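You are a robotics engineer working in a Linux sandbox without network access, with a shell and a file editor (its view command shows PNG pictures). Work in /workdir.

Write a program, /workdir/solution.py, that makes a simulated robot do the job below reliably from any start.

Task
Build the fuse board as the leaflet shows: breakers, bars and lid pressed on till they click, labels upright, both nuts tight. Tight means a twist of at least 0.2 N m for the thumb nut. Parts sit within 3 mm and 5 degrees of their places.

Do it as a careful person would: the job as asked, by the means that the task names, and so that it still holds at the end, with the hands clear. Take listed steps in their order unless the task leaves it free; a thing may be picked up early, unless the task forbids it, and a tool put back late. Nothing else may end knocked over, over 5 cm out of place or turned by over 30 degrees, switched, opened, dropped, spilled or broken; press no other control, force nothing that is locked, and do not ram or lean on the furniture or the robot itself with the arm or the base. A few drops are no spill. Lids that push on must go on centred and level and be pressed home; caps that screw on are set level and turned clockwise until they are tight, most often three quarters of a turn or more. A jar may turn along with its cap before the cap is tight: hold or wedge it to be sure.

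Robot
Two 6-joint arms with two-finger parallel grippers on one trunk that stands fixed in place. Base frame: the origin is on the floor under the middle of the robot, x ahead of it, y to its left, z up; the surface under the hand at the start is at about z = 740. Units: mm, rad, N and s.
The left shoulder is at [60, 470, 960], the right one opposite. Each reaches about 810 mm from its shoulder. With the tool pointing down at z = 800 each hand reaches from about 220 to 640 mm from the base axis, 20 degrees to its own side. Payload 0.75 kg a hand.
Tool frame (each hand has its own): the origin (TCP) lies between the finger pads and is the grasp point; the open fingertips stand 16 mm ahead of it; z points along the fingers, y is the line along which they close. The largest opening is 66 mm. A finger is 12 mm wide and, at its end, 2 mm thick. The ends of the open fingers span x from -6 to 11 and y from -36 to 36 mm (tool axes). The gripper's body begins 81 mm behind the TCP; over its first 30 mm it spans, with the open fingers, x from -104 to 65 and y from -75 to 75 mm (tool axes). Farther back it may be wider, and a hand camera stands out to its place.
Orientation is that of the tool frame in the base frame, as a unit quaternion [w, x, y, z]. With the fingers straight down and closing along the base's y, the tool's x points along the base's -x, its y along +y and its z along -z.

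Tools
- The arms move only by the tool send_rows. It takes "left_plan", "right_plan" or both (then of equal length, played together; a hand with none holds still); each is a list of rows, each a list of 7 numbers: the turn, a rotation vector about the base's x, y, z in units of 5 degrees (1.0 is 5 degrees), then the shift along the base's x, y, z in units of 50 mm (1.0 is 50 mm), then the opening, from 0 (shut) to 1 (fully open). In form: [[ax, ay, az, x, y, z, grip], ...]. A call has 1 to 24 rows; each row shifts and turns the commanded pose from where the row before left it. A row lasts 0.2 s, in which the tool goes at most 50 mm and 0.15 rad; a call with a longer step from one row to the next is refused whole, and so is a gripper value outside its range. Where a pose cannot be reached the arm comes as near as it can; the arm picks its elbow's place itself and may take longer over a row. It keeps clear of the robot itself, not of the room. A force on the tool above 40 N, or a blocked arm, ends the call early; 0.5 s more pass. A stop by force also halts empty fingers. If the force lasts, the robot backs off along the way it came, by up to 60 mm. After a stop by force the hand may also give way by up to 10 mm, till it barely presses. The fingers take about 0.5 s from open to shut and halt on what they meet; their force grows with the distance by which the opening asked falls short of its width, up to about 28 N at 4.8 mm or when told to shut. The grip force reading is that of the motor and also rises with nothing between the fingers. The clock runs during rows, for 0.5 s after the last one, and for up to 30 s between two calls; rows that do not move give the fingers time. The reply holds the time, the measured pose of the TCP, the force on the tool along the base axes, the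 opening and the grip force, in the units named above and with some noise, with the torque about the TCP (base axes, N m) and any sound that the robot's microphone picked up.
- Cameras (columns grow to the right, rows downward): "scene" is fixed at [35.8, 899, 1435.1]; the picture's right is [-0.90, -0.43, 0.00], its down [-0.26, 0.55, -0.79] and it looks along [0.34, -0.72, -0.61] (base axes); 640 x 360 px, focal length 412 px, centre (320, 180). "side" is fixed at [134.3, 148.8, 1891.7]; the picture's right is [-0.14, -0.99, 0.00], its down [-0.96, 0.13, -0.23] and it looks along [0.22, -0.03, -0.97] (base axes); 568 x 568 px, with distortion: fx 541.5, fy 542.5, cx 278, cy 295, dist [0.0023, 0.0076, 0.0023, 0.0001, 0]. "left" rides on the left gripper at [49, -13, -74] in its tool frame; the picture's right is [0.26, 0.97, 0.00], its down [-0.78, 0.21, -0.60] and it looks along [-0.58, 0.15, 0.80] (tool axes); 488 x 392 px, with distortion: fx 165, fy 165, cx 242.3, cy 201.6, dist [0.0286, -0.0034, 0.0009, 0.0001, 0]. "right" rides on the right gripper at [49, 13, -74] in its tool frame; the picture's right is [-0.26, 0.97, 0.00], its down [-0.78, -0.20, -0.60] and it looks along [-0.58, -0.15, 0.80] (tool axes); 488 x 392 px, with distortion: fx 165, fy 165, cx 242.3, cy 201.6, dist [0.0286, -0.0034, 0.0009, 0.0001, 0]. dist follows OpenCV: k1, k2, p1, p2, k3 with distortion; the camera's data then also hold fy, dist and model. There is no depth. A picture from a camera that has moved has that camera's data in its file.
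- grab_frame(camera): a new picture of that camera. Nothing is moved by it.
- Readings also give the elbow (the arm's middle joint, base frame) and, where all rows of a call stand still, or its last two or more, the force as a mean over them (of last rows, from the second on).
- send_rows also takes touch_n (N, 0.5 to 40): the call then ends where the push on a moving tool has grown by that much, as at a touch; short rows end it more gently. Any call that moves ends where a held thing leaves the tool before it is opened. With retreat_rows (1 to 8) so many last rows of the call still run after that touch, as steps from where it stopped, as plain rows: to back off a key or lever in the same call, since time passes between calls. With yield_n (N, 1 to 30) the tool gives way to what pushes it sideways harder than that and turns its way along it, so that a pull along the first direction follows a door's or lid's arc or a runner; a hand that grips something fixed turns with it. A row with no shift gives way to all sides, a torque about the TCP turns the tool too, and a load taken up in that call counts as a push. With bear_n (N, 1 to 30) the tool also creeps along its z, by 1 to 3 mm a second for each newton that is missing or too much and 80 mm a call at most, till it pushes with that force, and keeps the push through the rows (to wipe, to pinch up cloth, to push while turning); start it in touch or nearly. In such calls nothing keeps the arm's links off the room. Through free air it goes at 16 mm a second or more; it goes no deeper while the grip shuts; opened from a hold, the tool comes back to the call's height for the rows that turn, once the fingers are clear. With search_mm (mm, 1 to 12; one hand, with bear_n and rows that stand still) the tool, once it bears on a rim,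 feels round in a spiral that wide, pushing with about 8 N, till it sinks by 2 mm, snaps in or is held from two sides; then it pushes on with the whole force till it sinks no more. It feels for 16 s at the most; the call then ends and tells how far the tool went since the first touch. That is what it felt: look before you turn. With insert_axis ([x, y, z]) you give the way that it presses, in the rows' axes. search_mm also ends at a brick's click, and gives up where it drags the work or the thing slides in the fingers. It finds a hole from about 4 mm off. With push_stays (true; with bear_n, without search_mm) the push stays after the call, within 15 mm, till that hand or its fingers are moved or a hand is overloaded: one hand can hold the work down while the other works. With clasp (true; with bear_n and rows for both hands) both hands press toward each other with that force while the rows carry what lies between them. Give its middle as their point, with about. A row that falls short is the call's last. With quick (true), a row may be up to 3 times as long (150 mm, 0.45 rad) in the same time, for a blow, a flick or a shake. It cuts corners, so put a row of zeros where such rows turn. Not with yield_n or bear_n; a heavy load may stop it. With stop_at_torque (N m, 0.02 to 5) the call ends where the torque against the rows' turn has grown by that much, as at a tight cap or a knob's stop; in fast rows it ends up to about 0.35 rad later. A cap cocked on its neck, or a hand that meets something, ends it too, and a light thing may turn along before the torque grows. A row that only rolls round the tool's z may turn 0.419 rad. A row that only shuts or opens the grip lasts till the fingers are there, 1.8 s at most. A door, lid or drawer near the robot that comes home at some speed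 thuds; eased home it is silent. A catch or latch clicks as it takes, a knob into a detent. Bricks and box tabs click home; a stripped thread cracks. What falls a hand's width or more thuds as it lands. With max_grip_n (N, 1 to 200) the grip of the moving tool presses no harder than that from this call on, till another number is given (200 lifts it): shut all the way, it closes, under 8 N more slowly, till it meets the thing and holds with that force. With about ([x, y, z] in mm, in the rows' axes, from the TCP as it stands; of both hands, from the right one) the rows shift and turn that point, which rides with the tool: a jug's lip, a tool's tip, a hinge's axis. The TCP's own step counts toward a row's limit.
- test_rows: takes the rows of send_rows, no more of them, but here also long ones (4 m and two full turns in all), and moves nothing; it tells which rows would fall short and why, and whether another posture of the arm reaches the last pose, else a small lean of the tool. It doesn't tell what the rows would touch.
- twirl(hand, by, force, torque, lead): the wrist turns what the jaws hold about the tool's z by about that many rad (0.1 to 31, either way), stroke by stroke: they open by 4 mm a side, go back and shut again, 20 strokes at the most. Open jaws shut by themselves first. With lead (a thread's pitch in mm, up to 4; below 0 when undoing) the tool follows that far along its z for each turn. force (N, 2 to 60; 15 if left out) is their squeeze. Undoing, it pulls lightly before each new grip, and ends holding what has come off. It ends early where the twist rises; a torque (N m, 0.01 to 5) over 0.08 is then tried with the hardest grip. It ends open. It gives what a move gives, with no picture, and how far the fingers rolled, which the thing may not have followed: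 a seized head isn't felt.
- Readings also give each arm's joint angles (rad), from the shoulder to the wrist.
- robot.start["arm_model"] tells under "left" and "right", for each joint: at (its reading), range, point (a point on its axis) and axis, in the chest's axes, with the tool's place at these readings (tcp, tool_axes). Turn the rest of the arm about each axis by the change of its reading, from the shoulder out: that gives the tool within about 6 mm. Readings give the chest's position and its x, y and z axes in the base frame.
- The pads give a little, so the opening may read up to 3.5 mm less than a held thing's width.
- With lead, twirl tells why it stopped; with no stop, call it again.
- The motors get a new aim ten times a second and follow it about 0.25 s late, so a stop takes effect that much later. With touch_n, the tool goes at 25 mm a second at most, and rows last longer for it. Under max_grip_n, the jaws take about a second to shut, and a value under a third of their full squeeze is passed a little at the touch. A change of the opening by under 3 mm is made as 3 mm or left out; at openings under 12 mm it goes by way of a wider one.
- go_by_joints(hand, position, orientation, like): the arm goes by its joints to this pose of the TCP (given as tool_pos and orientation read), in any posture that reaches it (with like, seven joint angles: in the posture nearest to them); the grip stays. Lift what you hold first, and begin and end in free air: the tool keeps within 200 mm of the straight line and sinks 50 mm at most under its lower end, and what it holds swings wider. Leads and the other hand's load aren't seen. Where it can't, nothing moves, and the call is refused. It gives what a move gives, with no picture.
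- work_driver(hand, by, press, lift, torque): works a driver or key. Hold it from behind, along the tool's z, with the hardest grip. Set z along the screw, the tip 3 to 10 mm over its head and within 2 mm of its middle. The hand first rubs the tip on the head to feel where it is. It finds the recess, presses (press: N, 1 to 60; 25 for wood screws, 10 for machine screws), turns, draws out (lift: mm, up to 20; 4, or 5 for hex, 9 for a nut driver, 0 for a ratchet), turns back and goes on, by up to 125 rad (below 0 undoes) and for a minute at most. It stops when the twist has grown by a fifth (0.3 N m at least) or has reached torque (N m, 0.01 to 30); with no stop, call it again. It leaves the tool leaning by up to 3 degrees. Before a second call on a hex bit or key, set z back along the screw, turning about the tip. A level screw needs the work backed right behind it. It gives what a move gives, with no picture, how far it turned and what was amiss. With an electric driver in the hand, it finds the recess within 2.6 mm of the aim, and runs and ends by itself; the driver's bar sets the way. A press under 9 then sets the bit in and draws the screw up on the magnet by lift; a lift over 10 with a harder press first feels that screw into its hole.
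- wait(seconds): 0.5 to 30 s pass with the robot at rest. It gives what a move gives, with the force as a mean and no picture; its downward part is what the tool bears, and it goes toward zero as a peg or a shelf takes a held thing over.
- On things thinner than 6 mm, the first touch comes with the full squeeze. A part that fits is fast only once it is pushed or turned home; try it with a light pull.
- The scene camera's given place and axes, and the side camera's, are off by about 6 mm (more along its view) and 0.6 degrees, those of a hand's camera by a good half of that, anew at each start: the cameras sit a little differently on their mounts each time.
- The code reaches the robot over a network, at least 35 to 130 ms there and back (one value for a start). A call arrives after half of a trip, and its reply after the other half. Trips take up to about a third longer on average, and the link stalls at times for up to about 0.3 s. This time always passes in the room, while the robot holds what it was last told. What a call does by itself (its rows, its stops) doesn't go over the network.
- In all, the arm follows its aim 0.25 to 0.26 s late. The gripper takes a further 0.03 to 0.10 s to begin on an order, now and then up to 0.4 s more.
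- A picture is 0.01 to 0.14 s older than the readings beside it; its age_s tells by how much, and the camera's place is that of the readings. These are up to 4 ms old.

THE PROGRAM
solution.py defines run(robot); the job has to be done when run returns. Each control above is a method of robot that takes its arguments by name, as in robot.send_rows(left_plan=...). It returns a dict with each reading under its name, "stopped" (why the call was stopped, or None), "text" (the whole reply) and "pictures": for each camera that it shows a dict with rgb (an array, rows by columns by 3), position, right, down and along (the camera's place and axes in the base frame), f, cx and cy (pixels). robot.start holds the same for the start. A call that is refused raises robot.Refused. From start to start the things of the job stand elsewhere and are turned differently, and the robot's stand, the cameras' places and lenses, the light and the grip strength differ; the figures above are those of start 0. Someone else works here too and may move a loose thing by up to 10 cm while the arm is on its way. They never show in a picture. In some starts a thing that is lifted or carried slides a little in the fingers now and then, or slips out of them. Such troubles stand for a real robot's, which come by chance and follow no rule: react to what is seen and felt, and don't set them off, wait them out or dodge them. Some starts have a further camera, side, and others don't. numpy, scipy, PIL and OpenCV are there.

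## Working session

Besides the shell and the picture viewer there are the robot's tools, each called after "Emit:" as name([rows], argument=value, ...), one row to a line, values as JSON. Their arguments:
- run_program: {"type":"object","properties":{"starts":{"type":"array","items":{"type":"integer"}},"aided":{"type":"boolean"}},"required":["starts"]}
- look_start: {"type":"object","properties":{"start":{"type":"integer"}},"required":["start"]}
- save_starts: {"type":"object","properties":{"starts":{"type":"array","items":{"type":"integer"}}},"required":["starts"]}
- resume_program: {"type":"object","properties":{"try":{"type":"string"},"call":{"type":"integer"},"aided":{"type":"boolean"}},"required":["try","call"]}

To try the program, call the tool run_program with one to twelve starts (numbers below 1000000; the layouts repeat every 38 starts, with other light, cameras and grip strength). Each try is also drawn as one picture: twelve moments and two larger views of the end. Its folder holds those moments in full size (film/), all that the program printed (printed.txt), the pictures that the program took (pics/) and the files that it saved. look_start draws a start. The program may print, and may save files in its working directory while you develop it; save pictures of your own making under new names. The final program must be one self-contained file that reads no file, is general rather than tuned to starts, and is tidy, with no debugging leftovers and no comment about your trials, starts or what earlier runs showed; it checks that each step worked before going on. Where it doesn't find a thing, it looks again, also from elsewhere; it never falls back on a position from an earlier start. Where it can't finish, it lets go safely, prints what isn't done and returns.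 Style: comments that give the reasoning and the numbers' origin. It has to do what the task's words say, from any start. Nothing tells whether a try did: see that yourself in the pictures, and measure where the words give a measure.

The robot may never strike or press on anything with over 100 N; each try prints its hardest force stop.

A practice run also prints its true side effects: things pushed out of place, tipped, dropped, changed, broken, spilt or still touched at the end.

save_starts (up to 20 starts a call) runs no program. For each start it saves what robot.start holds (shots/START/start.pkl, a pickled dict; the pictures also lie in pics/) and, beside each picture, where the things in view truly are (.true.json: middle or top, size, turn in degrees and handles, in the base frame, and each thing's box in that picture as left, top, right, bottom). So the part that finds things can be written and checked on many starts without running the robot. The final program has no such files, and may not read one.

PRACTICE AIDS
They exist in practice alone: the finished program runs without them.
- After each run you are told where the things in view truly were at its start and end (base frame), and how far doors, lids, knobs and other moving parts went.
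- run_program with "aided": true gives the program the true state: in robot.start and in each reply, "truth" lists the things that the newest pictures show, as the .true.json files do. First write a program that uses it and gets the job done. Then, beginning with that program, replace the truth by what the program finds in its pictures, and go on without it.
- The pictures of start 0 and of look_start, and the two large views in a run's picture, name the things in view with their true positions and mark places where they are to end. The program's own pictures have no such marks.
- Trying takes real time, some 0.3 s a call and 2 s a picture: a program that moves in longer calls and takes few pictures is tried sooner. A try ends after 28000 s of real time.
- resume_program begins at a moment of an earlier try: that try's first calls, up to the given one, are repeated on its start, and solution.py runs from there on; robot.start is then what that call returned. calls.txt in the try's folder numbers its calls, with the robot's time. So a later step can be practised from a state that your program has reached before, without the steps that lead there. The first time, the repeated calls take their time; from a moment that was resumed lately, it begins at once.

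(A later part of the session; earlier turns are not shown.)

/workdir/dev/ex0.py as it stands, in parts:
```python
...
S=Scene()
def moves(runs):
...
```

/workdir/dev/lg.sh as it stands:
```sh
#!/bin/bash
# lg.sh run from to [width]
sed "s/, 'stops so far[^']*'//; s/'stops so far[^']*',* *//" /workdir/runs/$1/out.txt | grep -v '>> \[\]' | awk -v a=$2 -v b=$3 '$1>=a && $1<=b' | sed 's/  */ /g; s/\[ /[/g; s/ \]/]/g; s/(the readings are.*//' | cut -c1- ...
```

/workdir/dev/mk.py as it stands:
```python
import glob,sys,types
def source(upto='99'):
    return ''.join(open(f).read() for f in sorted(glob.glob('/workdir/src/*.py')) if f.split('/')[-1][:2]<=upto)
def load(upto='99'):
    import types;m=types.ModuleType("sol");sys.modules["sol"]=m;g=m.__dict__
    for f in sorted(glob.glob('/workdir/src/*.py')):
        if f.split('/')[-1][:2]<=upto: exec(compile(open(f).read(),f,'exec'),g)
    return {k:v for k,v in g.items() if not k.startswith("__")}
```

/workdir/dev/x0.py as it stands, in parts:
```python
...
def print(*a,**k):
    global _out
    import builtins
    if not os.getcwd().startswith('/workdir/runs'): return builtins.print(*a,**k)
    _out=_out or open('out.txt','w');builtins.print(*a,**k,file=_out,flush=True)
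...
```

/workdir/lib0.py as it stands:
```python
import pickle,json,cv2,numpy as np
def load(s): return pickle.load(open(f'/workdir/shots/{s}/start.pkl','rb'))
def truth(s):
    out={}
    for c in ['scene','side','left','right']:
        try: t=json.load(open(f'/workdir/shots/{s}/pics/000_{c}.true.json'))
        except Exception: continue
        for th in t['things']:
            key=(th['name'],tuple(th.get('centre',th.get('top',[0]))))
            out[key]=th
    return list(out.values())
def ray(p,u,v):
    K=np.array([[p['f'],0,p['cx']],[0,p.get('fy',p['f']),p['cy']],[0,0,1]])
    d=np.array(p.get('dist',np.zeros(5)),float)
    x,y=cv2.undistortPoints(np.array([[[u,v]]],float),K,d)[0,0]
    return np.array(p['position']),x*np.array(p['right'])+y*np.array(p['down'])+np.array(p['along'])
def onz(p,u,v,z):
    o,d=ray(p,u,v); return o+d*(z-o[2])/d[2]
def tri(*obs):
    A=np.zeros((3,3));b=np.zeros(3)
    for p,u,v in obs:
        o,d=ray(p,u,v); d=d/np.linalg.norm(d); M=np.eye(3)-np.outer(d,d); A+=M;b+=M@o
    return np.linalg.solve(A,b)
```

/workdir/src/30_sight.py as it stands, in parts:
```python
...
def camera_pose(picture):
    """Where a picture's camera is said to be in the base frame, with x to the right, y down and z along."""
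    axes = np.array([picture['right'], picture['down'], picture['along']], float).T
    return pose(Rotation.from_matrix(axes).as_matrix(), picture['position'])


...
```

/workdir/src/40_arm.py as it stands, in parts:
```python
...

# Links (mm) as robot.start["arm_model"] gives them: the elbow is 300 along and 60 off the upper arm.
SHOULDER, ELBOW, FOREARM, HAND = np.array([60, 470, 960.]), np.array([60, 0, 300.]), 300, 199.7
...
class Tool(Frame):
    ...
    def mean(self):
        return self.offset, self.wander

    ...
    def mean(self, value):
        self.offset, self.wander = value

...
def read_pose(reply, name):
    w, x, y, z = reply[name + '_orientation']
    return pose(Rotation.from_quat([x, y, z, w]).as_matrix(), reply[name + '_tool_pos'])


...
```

View /workdir/start0/pics/000_scene.png

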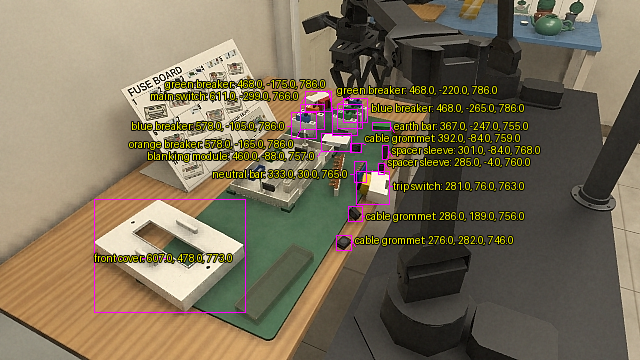

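```bash
cd /workdir && dev/lg.sh 011_start1 139 247 150; grep -h 'out of reach\|>>' runs/011_start3/out.txt | cut -c1-200 | sort | uniq -c | sort -rn | head -20
```

```text
 139 look l fixed 0.54 hand [-1. -0.4 0.2] neutral 42/80 moved [0.5 0.6 5.2][-2.2 -2.1 0.6] 
 139 take neutral True [65.9 49.7 33.2] 66/94 gain 22/350 [0.8 1.4 7.1][-0.5 -1.5 1.3]
 139 lies_in False [2.1 1.7 12.3][-2.8 -3.9 -0.2]
 139 == earth t 243 wall 388 wait 340 pics 34
 139 pick earth left cost 22 at [-225.3 -105.7 7.6] tilt 89 w 56 pad [0. 0. 19.] lean 9 > 8 to [-175.7 -71. 6.7] False
 141 look l fixed 0.64 hand [-0.5 0.6 1.5] earth 115/160 moved [0.3 -0.1 -0.6][0.5 0.5 0.3] 
 141 take earth True [-225. -105.8 6.8] 115/161 gain 2934/1191 [0. 0.1 -0.1][0.4 0.2 0.1]
 142 line err [0.1 -0.4 1.3] 
 143 line err [0.1 0.9 -0.1] 
 144 holds 55.0 33.6
 144 put
 147 look l fixed 0.56 hand [-0.9 0.8 0.7] earth 51/132 moved [-1.1 1.5 0.6][0.5 -1.2 -0.1] 
 148 line err [0.4 -0.6 1.9] 
 151 line err [-0.7 0.9 -4.3] 
 151 pick earth left cost 14 at [-168.9 -56.3 6.7] tilt 90 w 56 pad [-2.5 0. 19.] lean 45 > 45 to [63.6 -48. 7.1] True
 153 look l fixed 0.61 hand [0.1 -0.2 0.6] earth 109/157 moved [-0.1 -0.1 0.4][0.9 0. -0.3] 
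 153 take earth True [-169. -56.4 7.1] 108/156 gain 2439/1258 [-0. -0. -0.][-0. -0. 0.1]
 154 line err [0.2 1.3 -0.8] 
 155 line err [-0.7 -0.4 1.] 
 156 holds 54.7 33.1
 159 look l fixed 0.37 hand [-1.7 -1. -0.6] earth 84/127 moved [-1.5 -0.9 0.2][0.4 1.3 -0.2] part [-3.5 -0.8 33.4][0.5 1.7 -0.4]
 160 line err [-0.1 0. -1.7] part [-0.1 -0. 15.][0.1 0.2 -0.2]
 161 look l fixed 0.36 hand [-0.4 -0.2 1.] earth 60/125 moved [-0.8 -0. 1.9][0.5 0.4 0.1] part [-0.9 -0.1 17.][0.6 0.6 -0.1]
 162 line err [-0. 0.1 -0.6] part [-0. 0. 12.2][0.1 0. -0.1]
 163 line err [3. -1.9 11.9] part [3. -2. 11.9][0.2 -0.8 -0.4]
 164 line err [-1.2 1.5 -6.7] part [-1.3 1.5 10.][0.3 0.5 0.2]
 165 look l fixed 0.47 hand [-1.3 0.4 0.7] earth 65/104 moved [-1.6 0.7 1.1][0.6 1.1 0.1] part [-2.9 2.2 11.1][0.9 1.5 0.4]
 166 line err [0.5 0.1 1.5] part [0.5 0.1 14.3][0. -0.1 -0.]
 167 line err [1.2 -4.5 16.] part [1.2 -4.8 16.][0.1 -0.9 -1.4]
 168 line err [-1. 1.8 -3.4] part [-1. 1.8 13.4][-0.1 0.3 0.4]
 169 look l fixed 0.47 hand [-0.5 0.6 0.6] earth 68/114 moved [-1.3 0.7 0.7][1.6 3.8 0.7] part [-2.2 2.5 14.][1.6 4.1 1.1]
 170 line err [-0.9 -3.5 12.2] part [-0.9 -3.8 25.1][1.2 -0.6 -1.5]
 171 >> ['stopped in row 6 (left hand): the force on the tool passed its limit at 40 N 
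 171 !! earth: the left arm was stopped: stopped in row 6 (left hand): the force on the tool passed its limit at 40 N 
 171 recover
 172 put
 173 line err [3.4 -2.6 3.7] 
 176 look l fixed 0.69 hand [0.5 -1.1 -1.1] earth 98/128 moved [1.2 -0.7 -0.6][2.5 -4.5 -0.1] 
 177 line err [1.1 -0.2 4.6] 
 180 line err [0.1 0. 1.8] 
 180 pick earth left cost 11 at [-140.7 154.6 16.7] tilt 0 w 56 pad [0. 0. 19.] lean 37 > 37 to [63.6 -48. 7.] True
 182 look l fixed 0.71 hand [-0.6 -0.2 1.] earth 88/158 moved [0.6 -1.4 -2.5][1.6 -1.5 -0.6] 
 182 take earth True [-140.1 153.2 14.2] 85/153 gain 180/436 [0. -0. 0.][0. -0.1 -0.]
 183 line err [-0.3 0. 0.5] 
 184 line err [0.1 -2.1 1.8] 
 185 line err [-0.3 -0.3 -0.3] 
 186 holds 54.7 32.9
 188 look l fixed 0.60 hand [-1. 0.1 -0.8] earth 66/112 moved [-0.8 -0.9 -0.9][2.6 9.8 0.5] part [0.2 -0.9 29.6][2.9 9.6 0.5]
 189 line err [-0.4 -1.7 -1.] part [-0.4 -1.8 15.7][0.1 0.2 -0.3]
 190 look l fixed 0.54 hand [-0.8 0.1 -0.2] earth 41/120 moved [-1.3 1.8 1.8][-1.9 -2. -0.8] part [-1.7 -0. 17.6][-1.9 -1.8 -1.]
 191 line err [-0.7 -1.2 -0.4] part [-0.7 -1.3 12.4][-0.3 0. -0.3]
 192 line err [2.4 -2.7 9.1] part [2.4 -2.7 9.][-0.1 -0.6 -0.4]
 193 press 12 F [13.7, -13.4, 11.4] z 34.4 part [2.3 1.2 9.3][-0.9 -0.5 0.6]
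 194 press 20 F [-1.0, 1.2, 17.4] z 33.5 part [0.9 1.1 8.4][0.1 -0.4 -0.1]
 195 press 27 F [4.8, -2.7, 24.7] z 33.7 part [-0. 0.3 8.6][0.3 -0.3 -0.2]
 196 press 34 F [7.6, -6.3, 26.6] z 33.4 part [0.2 1.4 8.3][0.2 -0.1 -0.1]
 197 line err [-3.2 1.1 -9.3] part [-3.2 1.1 7.5][0.6 0.5 -0.1]
 198 look l fixed 0.48 hand [-0.2 0.5 1.3] earth 53/133 moved [-0.2 0.4 2.4][-1.2 -2.6 -0.1] part [-3.4 1.5 9.9][-0.5 -2.1 -0.2]
 199 line err [-1.3 0.3 -2.5] part [-1.3 0.3 10.3][-0. -0.1 0.2]
 200 line err [4.5 -0.1 10.8] part [4.6 -0.1 10.7][-0.4 -1. 0.2]
 201 line err [-2.5 1.3 -7.1] part [-2.5 1.3 9.6][0.3 0.4 -0.2]
 202 look l fixed 0.54 hand [-0.3 -0.2 -0.3] earth 64/134 moved [-0.1 -0.2 -0.][0.5 -0.4 0.1] part [-2.6 1.1 9.6][0.9 -0. -0.1]
 203 line err [0.5 0.7 -1.] part [0.5 0.6 11.8][-0.1 0.2 -0.]
 204 line err [4. -3. 11.9] part [4.1 -3.1 11.8][-0.7 -1. 0.]
 205 line err [-1.4 -1.1 -5.6] part [-2.3 -0.9 11.2][-0. 0.1 0.]
 206 look l fixed 0.51 hand [-0.4 0.3 1.3] earth 56/136 moved [-0.5 0.3 1.2][-0.8 0.4 -0.1] part [-2.8 -0.6 12.5][-0.8 0.5 -0.1]
 207 line err [-0.5 1.3 -2.9] part [-1.5 1.5 9.8][0.1 0.3 -0.1]
 208 line err [0.4 -1.3 9.] part [-0.5 -1. 8.9][0.1 -0.7 -0.2]
 209 press 12 F [-4.2, 5.7, 13.3] z 29.0 part [-0.5 0.3 4.9][-0. 0.1 0.]
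 210 press 20 F [1.3, -2.7, 19.0] z 27.7 part [-0.8 0.6 3.5][0. 0.1 0.]
 211 press 27 F [-1.7, 3.9, 26.5] z 27.7 part [-0.8 0.6 3.5][-0. 0.1 0.1]
 212 press 34 F [7.1, -6.4, 30.4] z 27.5 part [-1. 0.5 3.3][-0.1 0.2 0.1]
 215 line err [-4.2 1.1 -13.8] 
 215 inserted False
 216 look l fixed 0.62 hand [0.1 -0.4 -1.] earth 85/133 moved [0.6 -0. -0.9][-2.1 0.2 0.4] 
 219 look l fixed 0.51 hand [-0.8 -1.1 1.3] earth 50/101 moved [-0. 0.1 -2.9][-0.1 0.1 -0.] 
 219 lies_in True [-0.2 0.3 0.5][-1.9 0.6 0.2]
 219 thumb
 221 look l fixed 0.68 hand [-0.6 -0.5 0.8] earth 11/37 moved [-0.1 -0.1 0.2][-0.2 -0.3 -0.1] 
 222 line err [2.1 -0.8 2.9] 
 223 press 12 F [-2.1, 1.9, 13.7] z 52.0 
 224 press 20 F [10.3, -8.7, 17.4] z 51.8 
 225 press 27 F [6.9, -6.4, 24.2] z 50.6 
 226 >> ['stopped in row 4 (left hand): the force on the tool passed its limit at 40 N 
 226 !! earth: the left arm was stopped: stopped in row 4 (left hand): the force on the tool passed its limit at 40 N 
 226 recover
 226 pick earth left cost 12 at [63.1 -47.7 21.3] tilt 2 w 56 pad [0. 0. 19.] lean 45 > 45 to [63.4 -47.9 6.9] True
 227 line err [2.8 -4. 6.9] 
 231 look l fixed 0.62 hand [-0.4 -0.1 1.] earth 82/132 moved [-0.9 1.7 4.6][6.3 0.7 1.] 
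 231 take earth True [62.2 -45.9 26.3] 91/143 gain 555/555 [-0.1 0.1 0.4][1. 0.2 0.3]
 232 line err [-0.2 -1.5 0.7] 
 233 line err [-1.3 0.3 -1.] 
 234 holds 55.4 33.0
 236 look l fixed 0.41 hand [-0.6 -0.8 1.] earth 86/146 moved [0.4 -0.9 -2.][-5.4 -1.9 -1.6] part [1.6 1.6 32.9][-5.4 -2.1 -1.3]
 237 line err [0.6 -1.7 1.6] part [0.6 -1.8 18.4][-0.4 -0.1 -0.2]
 238 look l fixed 0.39 hand [-0.7 0.2 1.] earth 88/144 moved [-0.8 -0.1 2.4][1. -0.8 0.3] part [-0.1 -1.9 20.9][0.6 -0.8 0.1]
 239 line err [-0.8 1.2 -2.8] part [-0.8 1.3 10.][-0. 0. 0.3]
 240 line err [1.3 0. 4.8] part [1.3 0. 4.6][-0.2 0. 0.2]
 241 press 12 F [-1.7, 3.0, 11.8] z 33.8 part [1.2 0. 3.9][0.1 -0.4 0.]
 242 press 20 F [7.5, -7.8, 16.2] z 32.3 part [0.8 0.6 2.4][0.4 -0.3 -0.1]
 243 >> ['heard: snap']
 243 press 27 F [7.1, -7.0, 21.8] z 31.7 part [0.1 0.4 1.7][0.1 -0. 0.1]
 246 line err [-1.4 -0.3 -8.2] 
 246 inserted True
 247 look l fixed 0.66 hand [0. 0.3 -0.1] earth 89/132 moved [-0.8 -0.4 1.4][-0.1 0.7 -0.3] 
 247 lies_in True [-0.5 -0.1 4.4][0.1 0.6 -0.3]
 247 == main t 410 wall 665 wait 609 pics 55
 247 pick main right cost 34 at [112.3 -412.5 14.6] tilt 77 w 47 pad [-33. -6. 23.6] lean 13 > 0 to [-161.1 -100.7 17.2] False
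      1  675    >> ['stops so far: 4, the hardest at 45 N']
      1  673    >> ['stops so far: 4, the hardest at 45 N']
      1  672    >> ['stops so far: 4, the hardest at 45 N']
      1  671    >> ['stops so far: 4, the hardest at 45 N']
      1  670    >> ['stops so far: 4, the hardest at 45 N']
      1  669    >> ['stops so far: 4, the hardest at 45 N']
      1  668    >> ['stops so far: 4, the hardest at 45 N']
      1  667    >> ['stops so far: 4, the hardest at 45 N']
      1  666    >> ['stops so far: 4, the hardest at 45 N']
      1  665    >> ['stops so far: 4, the hardest at 45 N']
      1  664    >> ['stops so far: 4, the hardest at 45 N']
      1  662    >> ['stops so far: 4, the hardest at 45 N']
      1  661    >> ['stops so far: 4, the hardest at 45 N']
      1  660    >> ['stops so far: 4, the hardest at 45 N']
      1  658    >> ['stops so far: 4, the hardest at 45 N']
      1  657    >> ['stops so far: 4, the hardest at 45 N']
      1  656    >> ['stops so far: 4, the hardest at 45 N']
      1  654    >> ['stops so far: 4, the hardest at 45 N']
      1  653    >> ['right hand out of reach, approached as far as the arm can: row 1 (row 1: joint 2 at its end (1 is at the shoul', 'stops so far: 4, the hardest at 45 N']
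      1  652    >> ['stops so far: 4, the hardest at 45 N']
```

```bash
cd /workdir && grep -l 'search_mm\|bear_n' -r dev/*.py runs/*/calls.txt runs/*/*.py 2>/dev/null | head; grep -h 'search_mm' -r runs/*/calls.txt | cut -c1-260 | head -20; grep -h -i 'felt\|spiral\|first touch\|sank' runs/00*/out.txt runs/01*/out.txt runs/00*/printed.txt | cut -c1-300 | head -30
```

```text
dev/x0.py
   >> 18 46.8 ['the right tool went since the first touch: [3.6, 2.2, -0.8]']
felt     n18 part off seat [ 7.7  7.9 20.8] [ 3.2 -1.6  0.8] F [8.5, 14.7, 12.6] op 11.8
felt     n19 part off seat [ 8.6  7.6 21.4] [ 3.2 -1.1  1.1] F [8.5, 14.7, 12.6] op 11.8
```

```bash
cd /workdir && for s in 0 3 5; do echo "#### $s"; grep -c . runs/011_start$s/out.txt; grep '==\|!!' runs/011_start$s/out.txt | cut -c1-150; done; head -c 600 runs/011_start1/calls.txt
```

```text
#### 0
234
  20 == grommet t 27 wall 67 wait 33 pics 8
  28 !! grommet: the fingers missed the grommet
  35 !! grommet: the fingers missed the grommet
  43 !! grommet: the fingers missed the grommet
  50 !! grommet: the fingers missed the grommet
  69 !! grommet: the left arm was stopped: stopped in row 6 (left hand): the force on the tool passed its limit at 41 N (the readings are from after t
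  98 == grommet t 175 wall 255 wait 215 pics 21
 121 !! grommet: the fingers missed the grommet
 139 == grommet t 258 wall 359 wait 313 pics 28
 161 !! k_hold
 161 !! end t 301 wall 413 wait 364 pics 33
#### 3
1132
  25 == grommet t 53 wall 88 wait 54 pics 10
  98 !! grommet: the left arm was stopped: stopped in row 6 (left hand): the force on the tool passed its limit at 45 N (the readings are from after t
 137 == grommet t 216 wall 381 wait 342 pics 30
 177 == grommet t 267 wall 472 wait 431 pics 38
 208 == neutral t 321 wall 555 wait 511 pics 44
 216 !! neutral: the fingers missed the neutral
 223 !! neutral: the fingers missed the neutral
 230 !! neutral: the fingers missed the neutral
 237 !! neutral: the fingers missed the neutral
 244 !! neutral: the fingers missed the neutral
 251 !! neutral: the fingers missed the neutral
 251 !! SKIPPED neutral
 251 == earth t 391 wall 626 wait 570 pics 50
 284 !! earth: the left arm was stopped: stopped in row 8 (left hand): the force on the tool passed its limit at 40 N (the readings are from after the
 328 !! earth: the earth is not to be seen at its seat
 354 !! earth: the left arm can not reach there
 374 !! SKIPPED earth
 394 == main t 678 wall 1037 wait 960 pics 78
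 416 !! main: the fingers missed the main
 435 == trip t 746 wall 1134 wait 1053 pics 85
 442 !! trip: the left arm was stopped: stopped in row 6 (left hand): the force on the tool passed its limit at 40 N (the readings are from after the 
 475 == orange t 813 wall 1238 wait 1154 pics 92
 485 !! orange: something is under the orange
 524 == blue t 895 wall 1357 wait 1267 pics 101
 533 !! blue: something is under the blue
 574 !! blue: the left arm was stopped: stopped in row 10 (left hand): the held thing left the tool; the commanded pose is now the measured one
 578 !! blue: the blue is not where it was
 592 !! blue: the fingers missed the blue
 599 !! blue: the fingers missed the blue
 612 !! SKIPPED blue
 612 == blue t 1063 wall 1618 wait 1501 pics 117
 635 == green t 1109 wall 1685 wait 1566 pics 121
 675 !!                              ~~~^^^
    t=time.time();r=f(**kw);s.wait_s+=time.time()-t;s.n+=1;s.t=r.get('t',s.t);s.pics+=name=='grab_frame'
 675 !! end t 1171 wall 1800 wait 1677 pics 128
#### 5
963
  20 == grommet t 27 wall 65 wait 34 pics 8
  50 == grommet t 83 wall 143 wait 110 pics 14
  68 == grommet t 115 wall 187 wait 153 pics 18
  87 == neutral t 150 wall 237 wait 201 pics 22
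 138 == earth t 242 wall 382 wait 341 pics 31
 170 !! earth: the left arm was stopped: stopped in row 4 (left hand): the force on the tool passed its limit at 40 N (the readings are from after the
 206 == main t 358 wall 571 wait 524 pics 42
 255 == trip t 452 wall 692 wait 639 pics 50
 274 == orange t 479 wall 737 wait 682 pics 54
 309 == blue t 537 wall 824 wait 765 pics 60
 342 == blue t 594 wall 915 wait 849 pics 66
 376 == green t 650 wall 1000 wait 931 pics 72
 397 == green t 684 wall 1056 wait 985 pics 76
 416 == blank t 710 wall 1102 wait 1029 pics 80
 435 == comb t 739 wall 1151 wait 1077 pics 84
 443 !! comb: the fingers missed the nut
 446 !! comb: the nut is not where it was
 497 !! SKIPPED comb
 497 == sleeve t 874 wall 1324 wait 1227 pics 94
 519 == sleeve t 924 wall 1391 wait 1288 pics 99
 540 == cover t 964 wall 1456 wait 1350 pics 104
 558 == nut t 992 wall 1498 wait 1390 pics 108
 633 !! ^^^^^^^^^^^^^^^^^^^^^^^^^^^^^^^^^^^^^^^^^^^^^^^^^^^^^^
    t=time.time();r=f(**kw);s.wait_s+=time.time()-t;s.n+=1;s.t=r.get('t',s.t);s.pics+=name=='grab_frame'
 633 !! end t 1165 wall 1810 wait 1695 pics 116
1 1.1 s go_by_joints
2 2.2 s go_by_joints
3 5.0 s send_rows
4 7.8 s send_rows
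5 7.8 s grab_frame
6 10.0 s send_rows
7 10.0 s grab_frame
8 12.2 s send_rows
9 12.2 s grab_frame
10 14.1 s send_rows
11 14.1 s grab_frame
12 17.2 s send_rows
13 20.2 s send_rows
14 20.2 s grab_frame
15 22.4 s send_rows
16 22.4 s grab_frame
17 25.2 s send_rows
18 25.2 s grab_frame
19 27.3 s send_rows
20 27.3 s grab_frame
21 44.2 s send_rows
22 47.2 s send_rows
23 47.2 s grab_frame
24 53.8 s send_rows
25 53.9 s grab_frame
26 60.1 s send_rows
27 63.7 s send_rows
28 63.8 s grab_frame
29 65.7 s send_rows
30 67.3 s send_ro
```

```bash
cd /workdir && cat > /tmp/d1.py <<'E'
from ex0 import *
np.set_printoptions(precision=2)
M=moves(sorted(glob.glob('/workdir/runs/011*[0135]')))
d=np.array([m['q']-m['qj'] for m in M])*1e3
print(len(d),np.median(d,0),1.48*np.median(abs(d-np.median(d,0)),0),np.percentile(abs(d),99,0),abs(d).max(0))
L=pickle.load(open('/workdir/runs/011_start1/log.pkl','rb'))
print(L[4][3])
for r in '0135':
  L=pickle.load(open(f'/workdir/runs/011_start{r}/log.pkl','rb'))
  for nm in('left','right'):
    X_=[inv(read_pose(rep,nm))@camera_pose(x['pic']) for n,f,kw,rep,x in L if f=='grab_frame' and kw['camera']==nm]
    g=np.array([gap(S.hands[nm].drawn_mount,T) for T in X_]);g[:,3:]*=1e3
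    print(r,nm,g.mean(0),g.std(0))
E
./py /tmp/d1.py; cat dev/p1.py; cat dev/p1.sh
```

```text
1586 [ 0.02 -1.51  1.84 -0.18 -0.31  0.96] [0.76 1.   1.48 1.48 1.7  1.53] [1.91 3.88 6.05 4.44 3.97 4.67] [ 2.45  8.4  17.5   9.42  8.41  9.76]
{'stopped': None, 'taken': ''}
"offline planner test"
import sys,pickle,time;sys.path[:0]=['/workdir/dev','/workdir']
import mk;globals().update(mk.load('60'))
np.set_printoptions(precision=0,suppress=True,linewidth=200)
OVER={'grommet':45,'neutral':35,'earth':35,'comb':45,'sleeve':75,'cover':45,'nut':35,'lid':35}
def scene(s):
    F=pickle.load(open(f'/workdir/dev/found{s}.pkl','rb'));S=Scene();S.base.local=F[-1][1]
    for p,(k,T) in zip(S.parts,F): p.local,p.parent=T,S.bench
    return S
def lean(T): return int(np.arccos(-T[2,2])/DEG+.5)
if __name__=='__main__':
  for s in map(int,sys.argv[1:]):
    S=scene(s);out=[];t=time.time();n=0
    for kind,seat in SEATS:
        C=[p for p in S.parts if p.kind==kind and p.seat is None and p.local is not None];txt=kind[:5]+':'
        if not C: out.append(txt+'lost');continue
        for k in range(5):
            goal=shifted(seat,Z*{'comb':5,'nut':7}.get(kind,2))
            for sk in((0,),(0,7,-7,13,-13)):
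                leg=min((Planner(S,p).first_leg(goal,OVER.get(kind,85),sk) for p in C),key=lambda l:l.cost)
                if leg.cost<np.inf: break
            p=leg.part;C=[p];txt+='*'*(len(sk)>1)
            if leg.cost==np.inf:
                P=Planner(S,p);G,W,_=grasps_of(kind,sk);a=P.costs(P.starts(),G,W).min((1,2));b=P.costs(goal@ways_round(kind),G,W,OVER.get(kind,85)).min((1,2))
                bl=[]
                if a.min()==np.inf:
                    for o in S.loose:
                        if o is not p and norm(o.middle-p.middle)<o.shape.radius+150:
                            T,o.local=o.local,None
                            if Planner(S,p).costs(P.starts(),G,W).min()<np.inf: bl.append(o.kind)
                            o.local=T
                txt+='[%s t%d pick%s seat%s %s]'%(p.middle,np.arccos(p.T[2,2])/DEG,a,b,bl)
            if k==0: txt+='%.0f '%leg.cost
            if leg.cost==np.inf: break
            txt+='%s%d>%d(%d)'%(leg.hand[0],lean(leg.start@leg.grasp),lean(leg.goal@leg.grasp),leg.width);p.local=leg.goal;n+=1
            if leg.last: break
        p.local=p.seat=seat;out.append(txt)
    print(s,S.base.local[:2,3],'%.0fs'%(time.time()-t),n,'legs',' | '.join(out),flush=True)
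(OMP_NUM_THREADS=1 timeout 560 python p1.py 1 3 5 7 8 > /tmp/a.txt &  OMP_NUM_THREADS=1 timeout 560 python p1.py 9 14 15 16 37 > /tmp/b.txt; wait); cat /tmp/a.txt /tmp/b.txt | python -c "
import sys,re
for l in sys.stdin:
    h,*r=re.split(r' legs | \| ',l.strip());print(h,[x for x in r if 'inf' in x or 'lost' in x or '*' in x or int(re.search(r':(\d+)',x).group(1))>29])"Traceback (most recent call last):
  File "/tmp/d1.py", line 11, in <module>
    X_=[inv(read_pose(rep,nm))@camera_pose(x['pic']) for n,f,kw,rep,x in L if f=='grab_frame' and kw['camera']==nm]
            ~~~~~~~~~^^^^^^^^
  File "/workdir/src/40_arm.py", line 110, in read_pose
    w, x, y, z = reply[name + '_orientation']
                 ~~~~~^^^^^^^^^^^^^^^^^^^^^^^
KeyError: 'left_orientation'
```

```bash
cd /workdir && ./py /tmp/a3.py; dev/lg.sh 011_start0 20 60 200; dev/lg.sh 011_start3 208 224 200
```

```text
travel left 127 median [-0.4  0.4  0.3] mad [1.2 1.  2.1]
travel right 78 median [-0.3  0.  -0. ] mad [1.5 1.1 2.1]
up left 65 median [-1.   0.6 -4.3] mad [0.9 1.1 3.4]
up right 25 median [-0.5 -0.8 -5. ] mad [0.5 0.9 1.9]
pickdown left 106 median [-0.2 -0.   0.9] mad [0.8 1.1 1.3]
pickdown right 55 median [-0.2 -0.1  1.1] mad [1.4 0.7 1.2]
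insert1 left 30 median [ 0.3  0.1 -0.7] mad [1.1 0.7 1.5]
insert1 right 8 median [-0.3 -0.4 -1.4] mad [1.5 0.6 1.6]
insert2 left 37 median [-0.1  0.1 -0.9] mad [0.8 1.  1.8]
insert2 right 10 median [-0.4 -0.1 -2.4] mad [1.5 0.6 2.8]
0 261 [ 1.7  1.2  0.2  1.1 -0.4 -0.5] mad 2.1 ac [-0.04, -0.11, 0.03, -0.04, 0.06]
1 503 [11.5  0.3 -3.8 -0.6 -2.1  1.7 -1.1 -3.6 -3.6 -9.8] mad 4.3 ac [0.33, 0.2, 0.08, 0.08, 0.07]
2 462 [ 6.5  1.3 -2.1 -0.4 -0.2 -2.   5.   2.3  1.8] mad 6.8 ac [0.3, 0.09, 0.07, 0.01, 0.14]
3 450 [ 0.5  2.2 -3.8  1.4  1.2  1.8 -0.1 -4. ] mad 4.1 ac [0.3, 0.12, 0.15, 0.07, 0.08]
4 506 [ 3.7  0.6 -0.5 -0.7 -0.2 -4.1 -0.6  3.9] mad 5.7 ac [0.27, 0.06, 0.02, -0.02, 0.04]
5 491 [ 2.5  1.6 -0.3  1.4  0.7  5.5] mad 6.1 ac [0.26, 0.2, 0.11, 0.04, -0.02]
 20 seek
 20 base [-533.8 -96.7 -750.5] grommet [-138, -184, 12] t0 | grommet [-248, 181, -2] t90 | grommet [-238, 87, 8] t18 | neutral [-197, -71, 17] t1 | earth [-163, -347, 7] t90 | main [84, -397, 16] t91 
 20 == grommet t 27 wall 67 wait 33 pics 8
 20 pick grommet left cost 10 at [-237.5 87.3 8.1] tilt 18 w 13 pad [0. 0. 13.5] lean 18 > 0 to [-85. 69.4 7.] True
 23 look l fixed 0.57 hand [0.2 2.3 -1.1] grommet 53/66 moved [-5.3 1.1 0.9][-5.2 3.6 1.7] 
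 23 take grommet True [-243.5 88.1 8.5] 52/59 gain 604/248 [-0.7 -0.2 -0.5][-5.6 -5.3 0.5]
 24 line err [0.5 0.5 3.7] 
 25 >> ["left hand out of reach, approached as far as the arm can: row 4 (row 4: the arm would meet the robot's body; s"]
 25 line err [0.5 -0.9 12.6] 
 26 >> ["left hand out of reach, approached as far as the arm can: row 3 (row 3: the arm would meet the robot's body; s"]
 26 line err [0.1 -0.6 11.8] 
 28 line err [-0.1 0.8 11.3] 
 28 !! grommet: the fingers missed the grommet
 28 recover
 28 pick grommet left cost 10 at [-243.5 88.1 8.5] tilt 20 w 13 pad [0. 0. 13.5] lean 20 > 0 to [-85.1 69.3 7.] True
 30 look l fixed 0.58 hand [-1.3 1.1 0.4] grommet 57/66 moved [0.1 0.6 -1.5][-1. -0.8 0.3] 
 30 take grommet True [-243.4 88.7 6.6] 56/64 gain 620/252 [-0. -0. -0.4][-0. -0.6 -0.]
 31 line err [-0.5 0.8 7.3] 
 32 >> ["left hand out of reach, approached as far as the arm can: row 5 (row 5: the arm would meet the robot's body; s"]
 32 line err [-2.6 2.4 17.9] 
 33 line err [-3.2 1.6 15.2] 
 35 line err [2.8 -0.1 16.6] 
 35 !! grommet: the fingers missed the grommet
 35 recover
 35 pick grommet left cost 12 at [-243.4 88.7 6.6] tilt 22 w 13 pad [0. 0. 13.5] lean 1 > 22 to [-85.1 69.3 7.] True
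 38 look l fixed 0.69 hand [-1.7 1.3 0.7] grommet 58/72 moved [-0.6 -0.7 2.6][-0.6 0.5 -1.2] 
 38 take grommet True [-243.9 88. 10.] 58/71 gain 487/230 [0. -0. 0.8][-0.6 -1.7 -0.]
 39 line err [4.7 9. 4.5] 
 40 line err [6.1 3.3 14.2] 
 41 line err [4.3 -2.3 12.1] 
 43 line err [5.5 6.7 1.2] 
 43 !! grommet: the fingers missed the grommet
 43 recover
 43 pick grommet left cost 12 at [-243.9 88. 10.] tilt 23 w 13 pad [0. 0. 13.5] lean 1 > 22 to [-85.1 69.4 7.] True
 45 look l fixed 0.69 hand [-0.6 0.7 0.] grommet 55/72 moved [-0.4 0.5 0.8][-1.1 -0.9 4.] 
 45 take grommet True [-244. 88.4 11.6] 54/74 gain 439/223 [0.3 -0.1 0.8][-0.8 -3.6 0.3]
 46 line err [2.7 2.9 4.7] 
 47 line err [-1.2 -1. 8.5] 
 48 line err [-0.7 -4.7 5.7] 
 50 line err [3.1 3.7 0.1] 
 50 !! grommet: the fingers missed the grommet
 50 recover
 50 pick grommet left cost 12 at [-244. 88.4 11.6] tilt 28 w 13 pad [0. 0. 13.5] lean 3 > 30 to [-85.1 69.4 6.9] True
 52 look l fixed 0.70 hand [0.1 1.3 0.2] grommet 59/76 moved [-0.4 4.6 -0.3][-0.2 -0.1 5.5] 
 52 take grommet True [-244.5 93.1 11.7] 48/61 gain 465/232 [-0. 0.1 0.4][0.5 -0.5 0.5]
 53 line err [1.7 4.8 -1.] 
 54 line err [0.2 4.4 -0.5] 
 55 line err [0.8 2. -0.5] 
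 56 holds 12.1 27.9
 59 look l fixed 0.56 hand [0. 1.5 0.3] grommet 39/45 moved [-0.1 -0.6 -2.9][-1.8 0.3 1.8] part [1.2 9.8 31.4][0.7 1.2 4.1]
 60 line err [1.5 6.1 -7.2] part [1.6 6.4 23.6][1.8 0.6 1.6]
 208 look l fixed 0.62 hand [-0.2 -0.2 0.3] grommet 43/62 moved [-0.3 -1.4 0.7][-0.7 -1.5 -0.7] 
 208 lies_in True [0.1 -0.2 -0.7][-0.5 -1.3 -0.7]
 208 == neutral t 321 wall 555 wait 511 pics 44
 208 pick neutral left cost 23 at [-250. 27.4 0.5] tilt 110 w 56 pad [0. 0. 19.] lean 12 > 8 to [-115.7 167.8 6.7] False
 211 look l fixed 0.56 hand [0.5 -2. 0.] neutral 91/102 moved [2.7 -0.7 -0.5][0.4 -0.1 -0.5] 
 211 take neutral True [-247.3 26.6 0.] 92/103 gain 2618/1151 [0. -0. 0.1][0.1 -0.1 -0.]
 212 line err [0.7 -0.2 1.1] 
 213 >> ["left hand out of reach, approached as far as the arm can: row 4 (row 4: the arm would meet the robot's body; s"]
 213 line err [1.3 0.3 11.9] 
 214 line err [1.3 -0.3 10.1] 
 216 line err [1.1 -1.3 7.4] 
 216 !! neutral: the fingers missed the neutral
 216 recover
 216 pick neutral left cost 22 at [-247.3 26.6 0.] tilt 110 w 56 pad [0. 0. 19.] lean 12 > 8 to [-172. 160.5 6.7] False
 218 look l fixed 0.59 hand [0. -1.2 0.2] neutral 88/98 moved [0.1 -0.5 -0.1][-0.1 0. -0.1] 
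 218 take neutral True [-247.1 26.1 -0.] 89/99 gain 2582/1121 [0. -0. 0.][0. -0.1 0.]
 219 line err [-0.5 -0.1 3.8] 
 220 >> ["left hand out of reach, approached as far as the arm can: row 5 (row 5: the arm would meet the robot's body; s"]
 220 line err [-0.3 -0.7 11.9] 
 221 line err [-0.9 0.2 9.9] 
 223 line err [0.2 -0.2 6.9] 
 223 !! neutral: the fingers missed the neutral
 223 recover
 223 pick neutral left cost 24 at [-247.1 26.1 -0.] tilt 110 w 56 pad [0. 0. 19.] lean 12 > 8 to [-167.9 -81.4 6.7] False
```

```bash
cd /workdir && cat > /tmp/d2.py <<'E'
from ex0 import *
import re
np.set_printoptions(precision=2)
for r in '0135':
  L={e[0]:e for e in pickle.load(open(f'/workdir/runs/011_start{r}/log.pkl','rb'))}
  for l in open(f'/workdir/runs/011_start{r}/out.txt'):
    if 'out of reach' in l:
      n=int(l.split()[0]);_,f,kw,rep,x=L[n]
      print(r,n,x.get('by'),len(x.get('aims',[])),l[l.index('row'):][:60],x.get('aims',[0])[-1],(x['q']-x['aims'][-1]) if 'q' in x else '')
import lib0
st=lib0.load(0)
for k,v in st['arm_model']['left'].items():
    print(k,v if k!='joints' else [j['range'] for j in v])
E
./py /tmp/d2.py | cut -c1-220
```

```text
0 25 line 6 row 4 (row 4: the arm would meet the robot's body; s"]
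 [ 1.01  0.35  2.28 -0.74  0.35 -1.67] [-0.   -0.03  0.    0.06  0.02 -0.06]
0 26 line 4 row 3 (row 3: the arm would meet the robot's body; s"]
 [ 1.02  0.36  2.28 -0.76  0.35 -1.66] [-0.   -0.04  0.01  0.08  0.03 -0.08]
0 32 line 7 row 5 (row 5: the arm would meet the robot's body; s"]
 [ 1.02  0.38  2.31 -0.93  0.31 -1.48] [-0.   -0.08  0.    0.19  0.06 -0.2 ]
3 213 line 6 row 4 (row 4: the arm would meet the robot's body; s", 'stop [ 1.09  0.53  1.95 -0.39  0.62 -1.81] [ 0.   -0.03 -0.    0.    0.03 -0.01]
3 220 line 6 row 5 (row 5: the arm would meet the robot's body; s", 'stop [ 1.09  0.55  1.95 -0.39  0.6  -1.8 ] [ 0.01 -0.04 -0.    0.02  0.05 -0.02]
3 227 line 6 row 4 (row 4: the arm would meet the robot's body; s", 'stop [ 1.09  0.56  1.96 -0.4   0.58 -1.79] [ 0.01 -0.06 -0.    0.03  0.07 -0.04]
3 234 line 7 row 6 (row 6: the arm would meet the robot's body; s", 'stop [ 1.09  0.58  1.96 -0.4   0.56 -1.79] [ 0.01 -0.08  0.    0.03  0.09 -0.04]
3 241 line 7 row 6 (row 6: the arm would meet the robot's body; s", 'stop [ 1.09  0.6   1.96 -0.41  0.54 -1.78] [ 0.01 -0.1   0.    0.05  0.1  -0.06]
3 248 line 6 row 5 (row 5: the arm would meet the robot's body; s", 'stop [ 1.09  0.61  1.95 -0.42  0.53 -1.77] [ 0.01 -0.11  0.01  0.05  0.12 -0.07]
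3 653 None 4 row 1 (row 1: joint 2 at its end (1 is at the shoul', 'stops [ 0.67  1.21  0.73  0.87  0.88 -1.39] [ 0.   -0.04 -0.07  0.01 -0.02  0.02]
at [0.88122, 0.16738, 0.0, 1.33116, 0.0007, 1.65684, 0.88]
range [[-3.05433, 3.05433], [-1.81514, 1.22173], [0.0, 0.0], [0.03491, 3.10669], [-3.05433, 3.05433], [-1.8326, 2.19911], [-3.05433, 3.05433]]
point [[60.0, 470.0, -48.0], [60.0, 470.0, 0.0], [60.0, 470.0, 0.0], [129.1, 386.1, 285.9], [256.0, 232.2, 300.3], [319.5, 155.3, 307.6], [318.5, 156.3, 202.8]]
axis [[0.0, 0.0, -1.0], [0.7716, 0.6362, 0.0], [0.0, 0.0, 0.0], [0.7716, 0.6362, 0.0], [-0.6345, 0.7695, -0.0723], [0.7716, 0.6361, -0.0007], [0.0093, -0.0101, 0.9999]]
slides [False, False, False, False, False, False, False]
tcp [317.7, 157.3, 107.9]
tool_axes [[-1.0, 0.0004, 0.0085], [0.0005, 0.9999, 0.0101], [-0.0085, 0.0101, -0.9999]]
```

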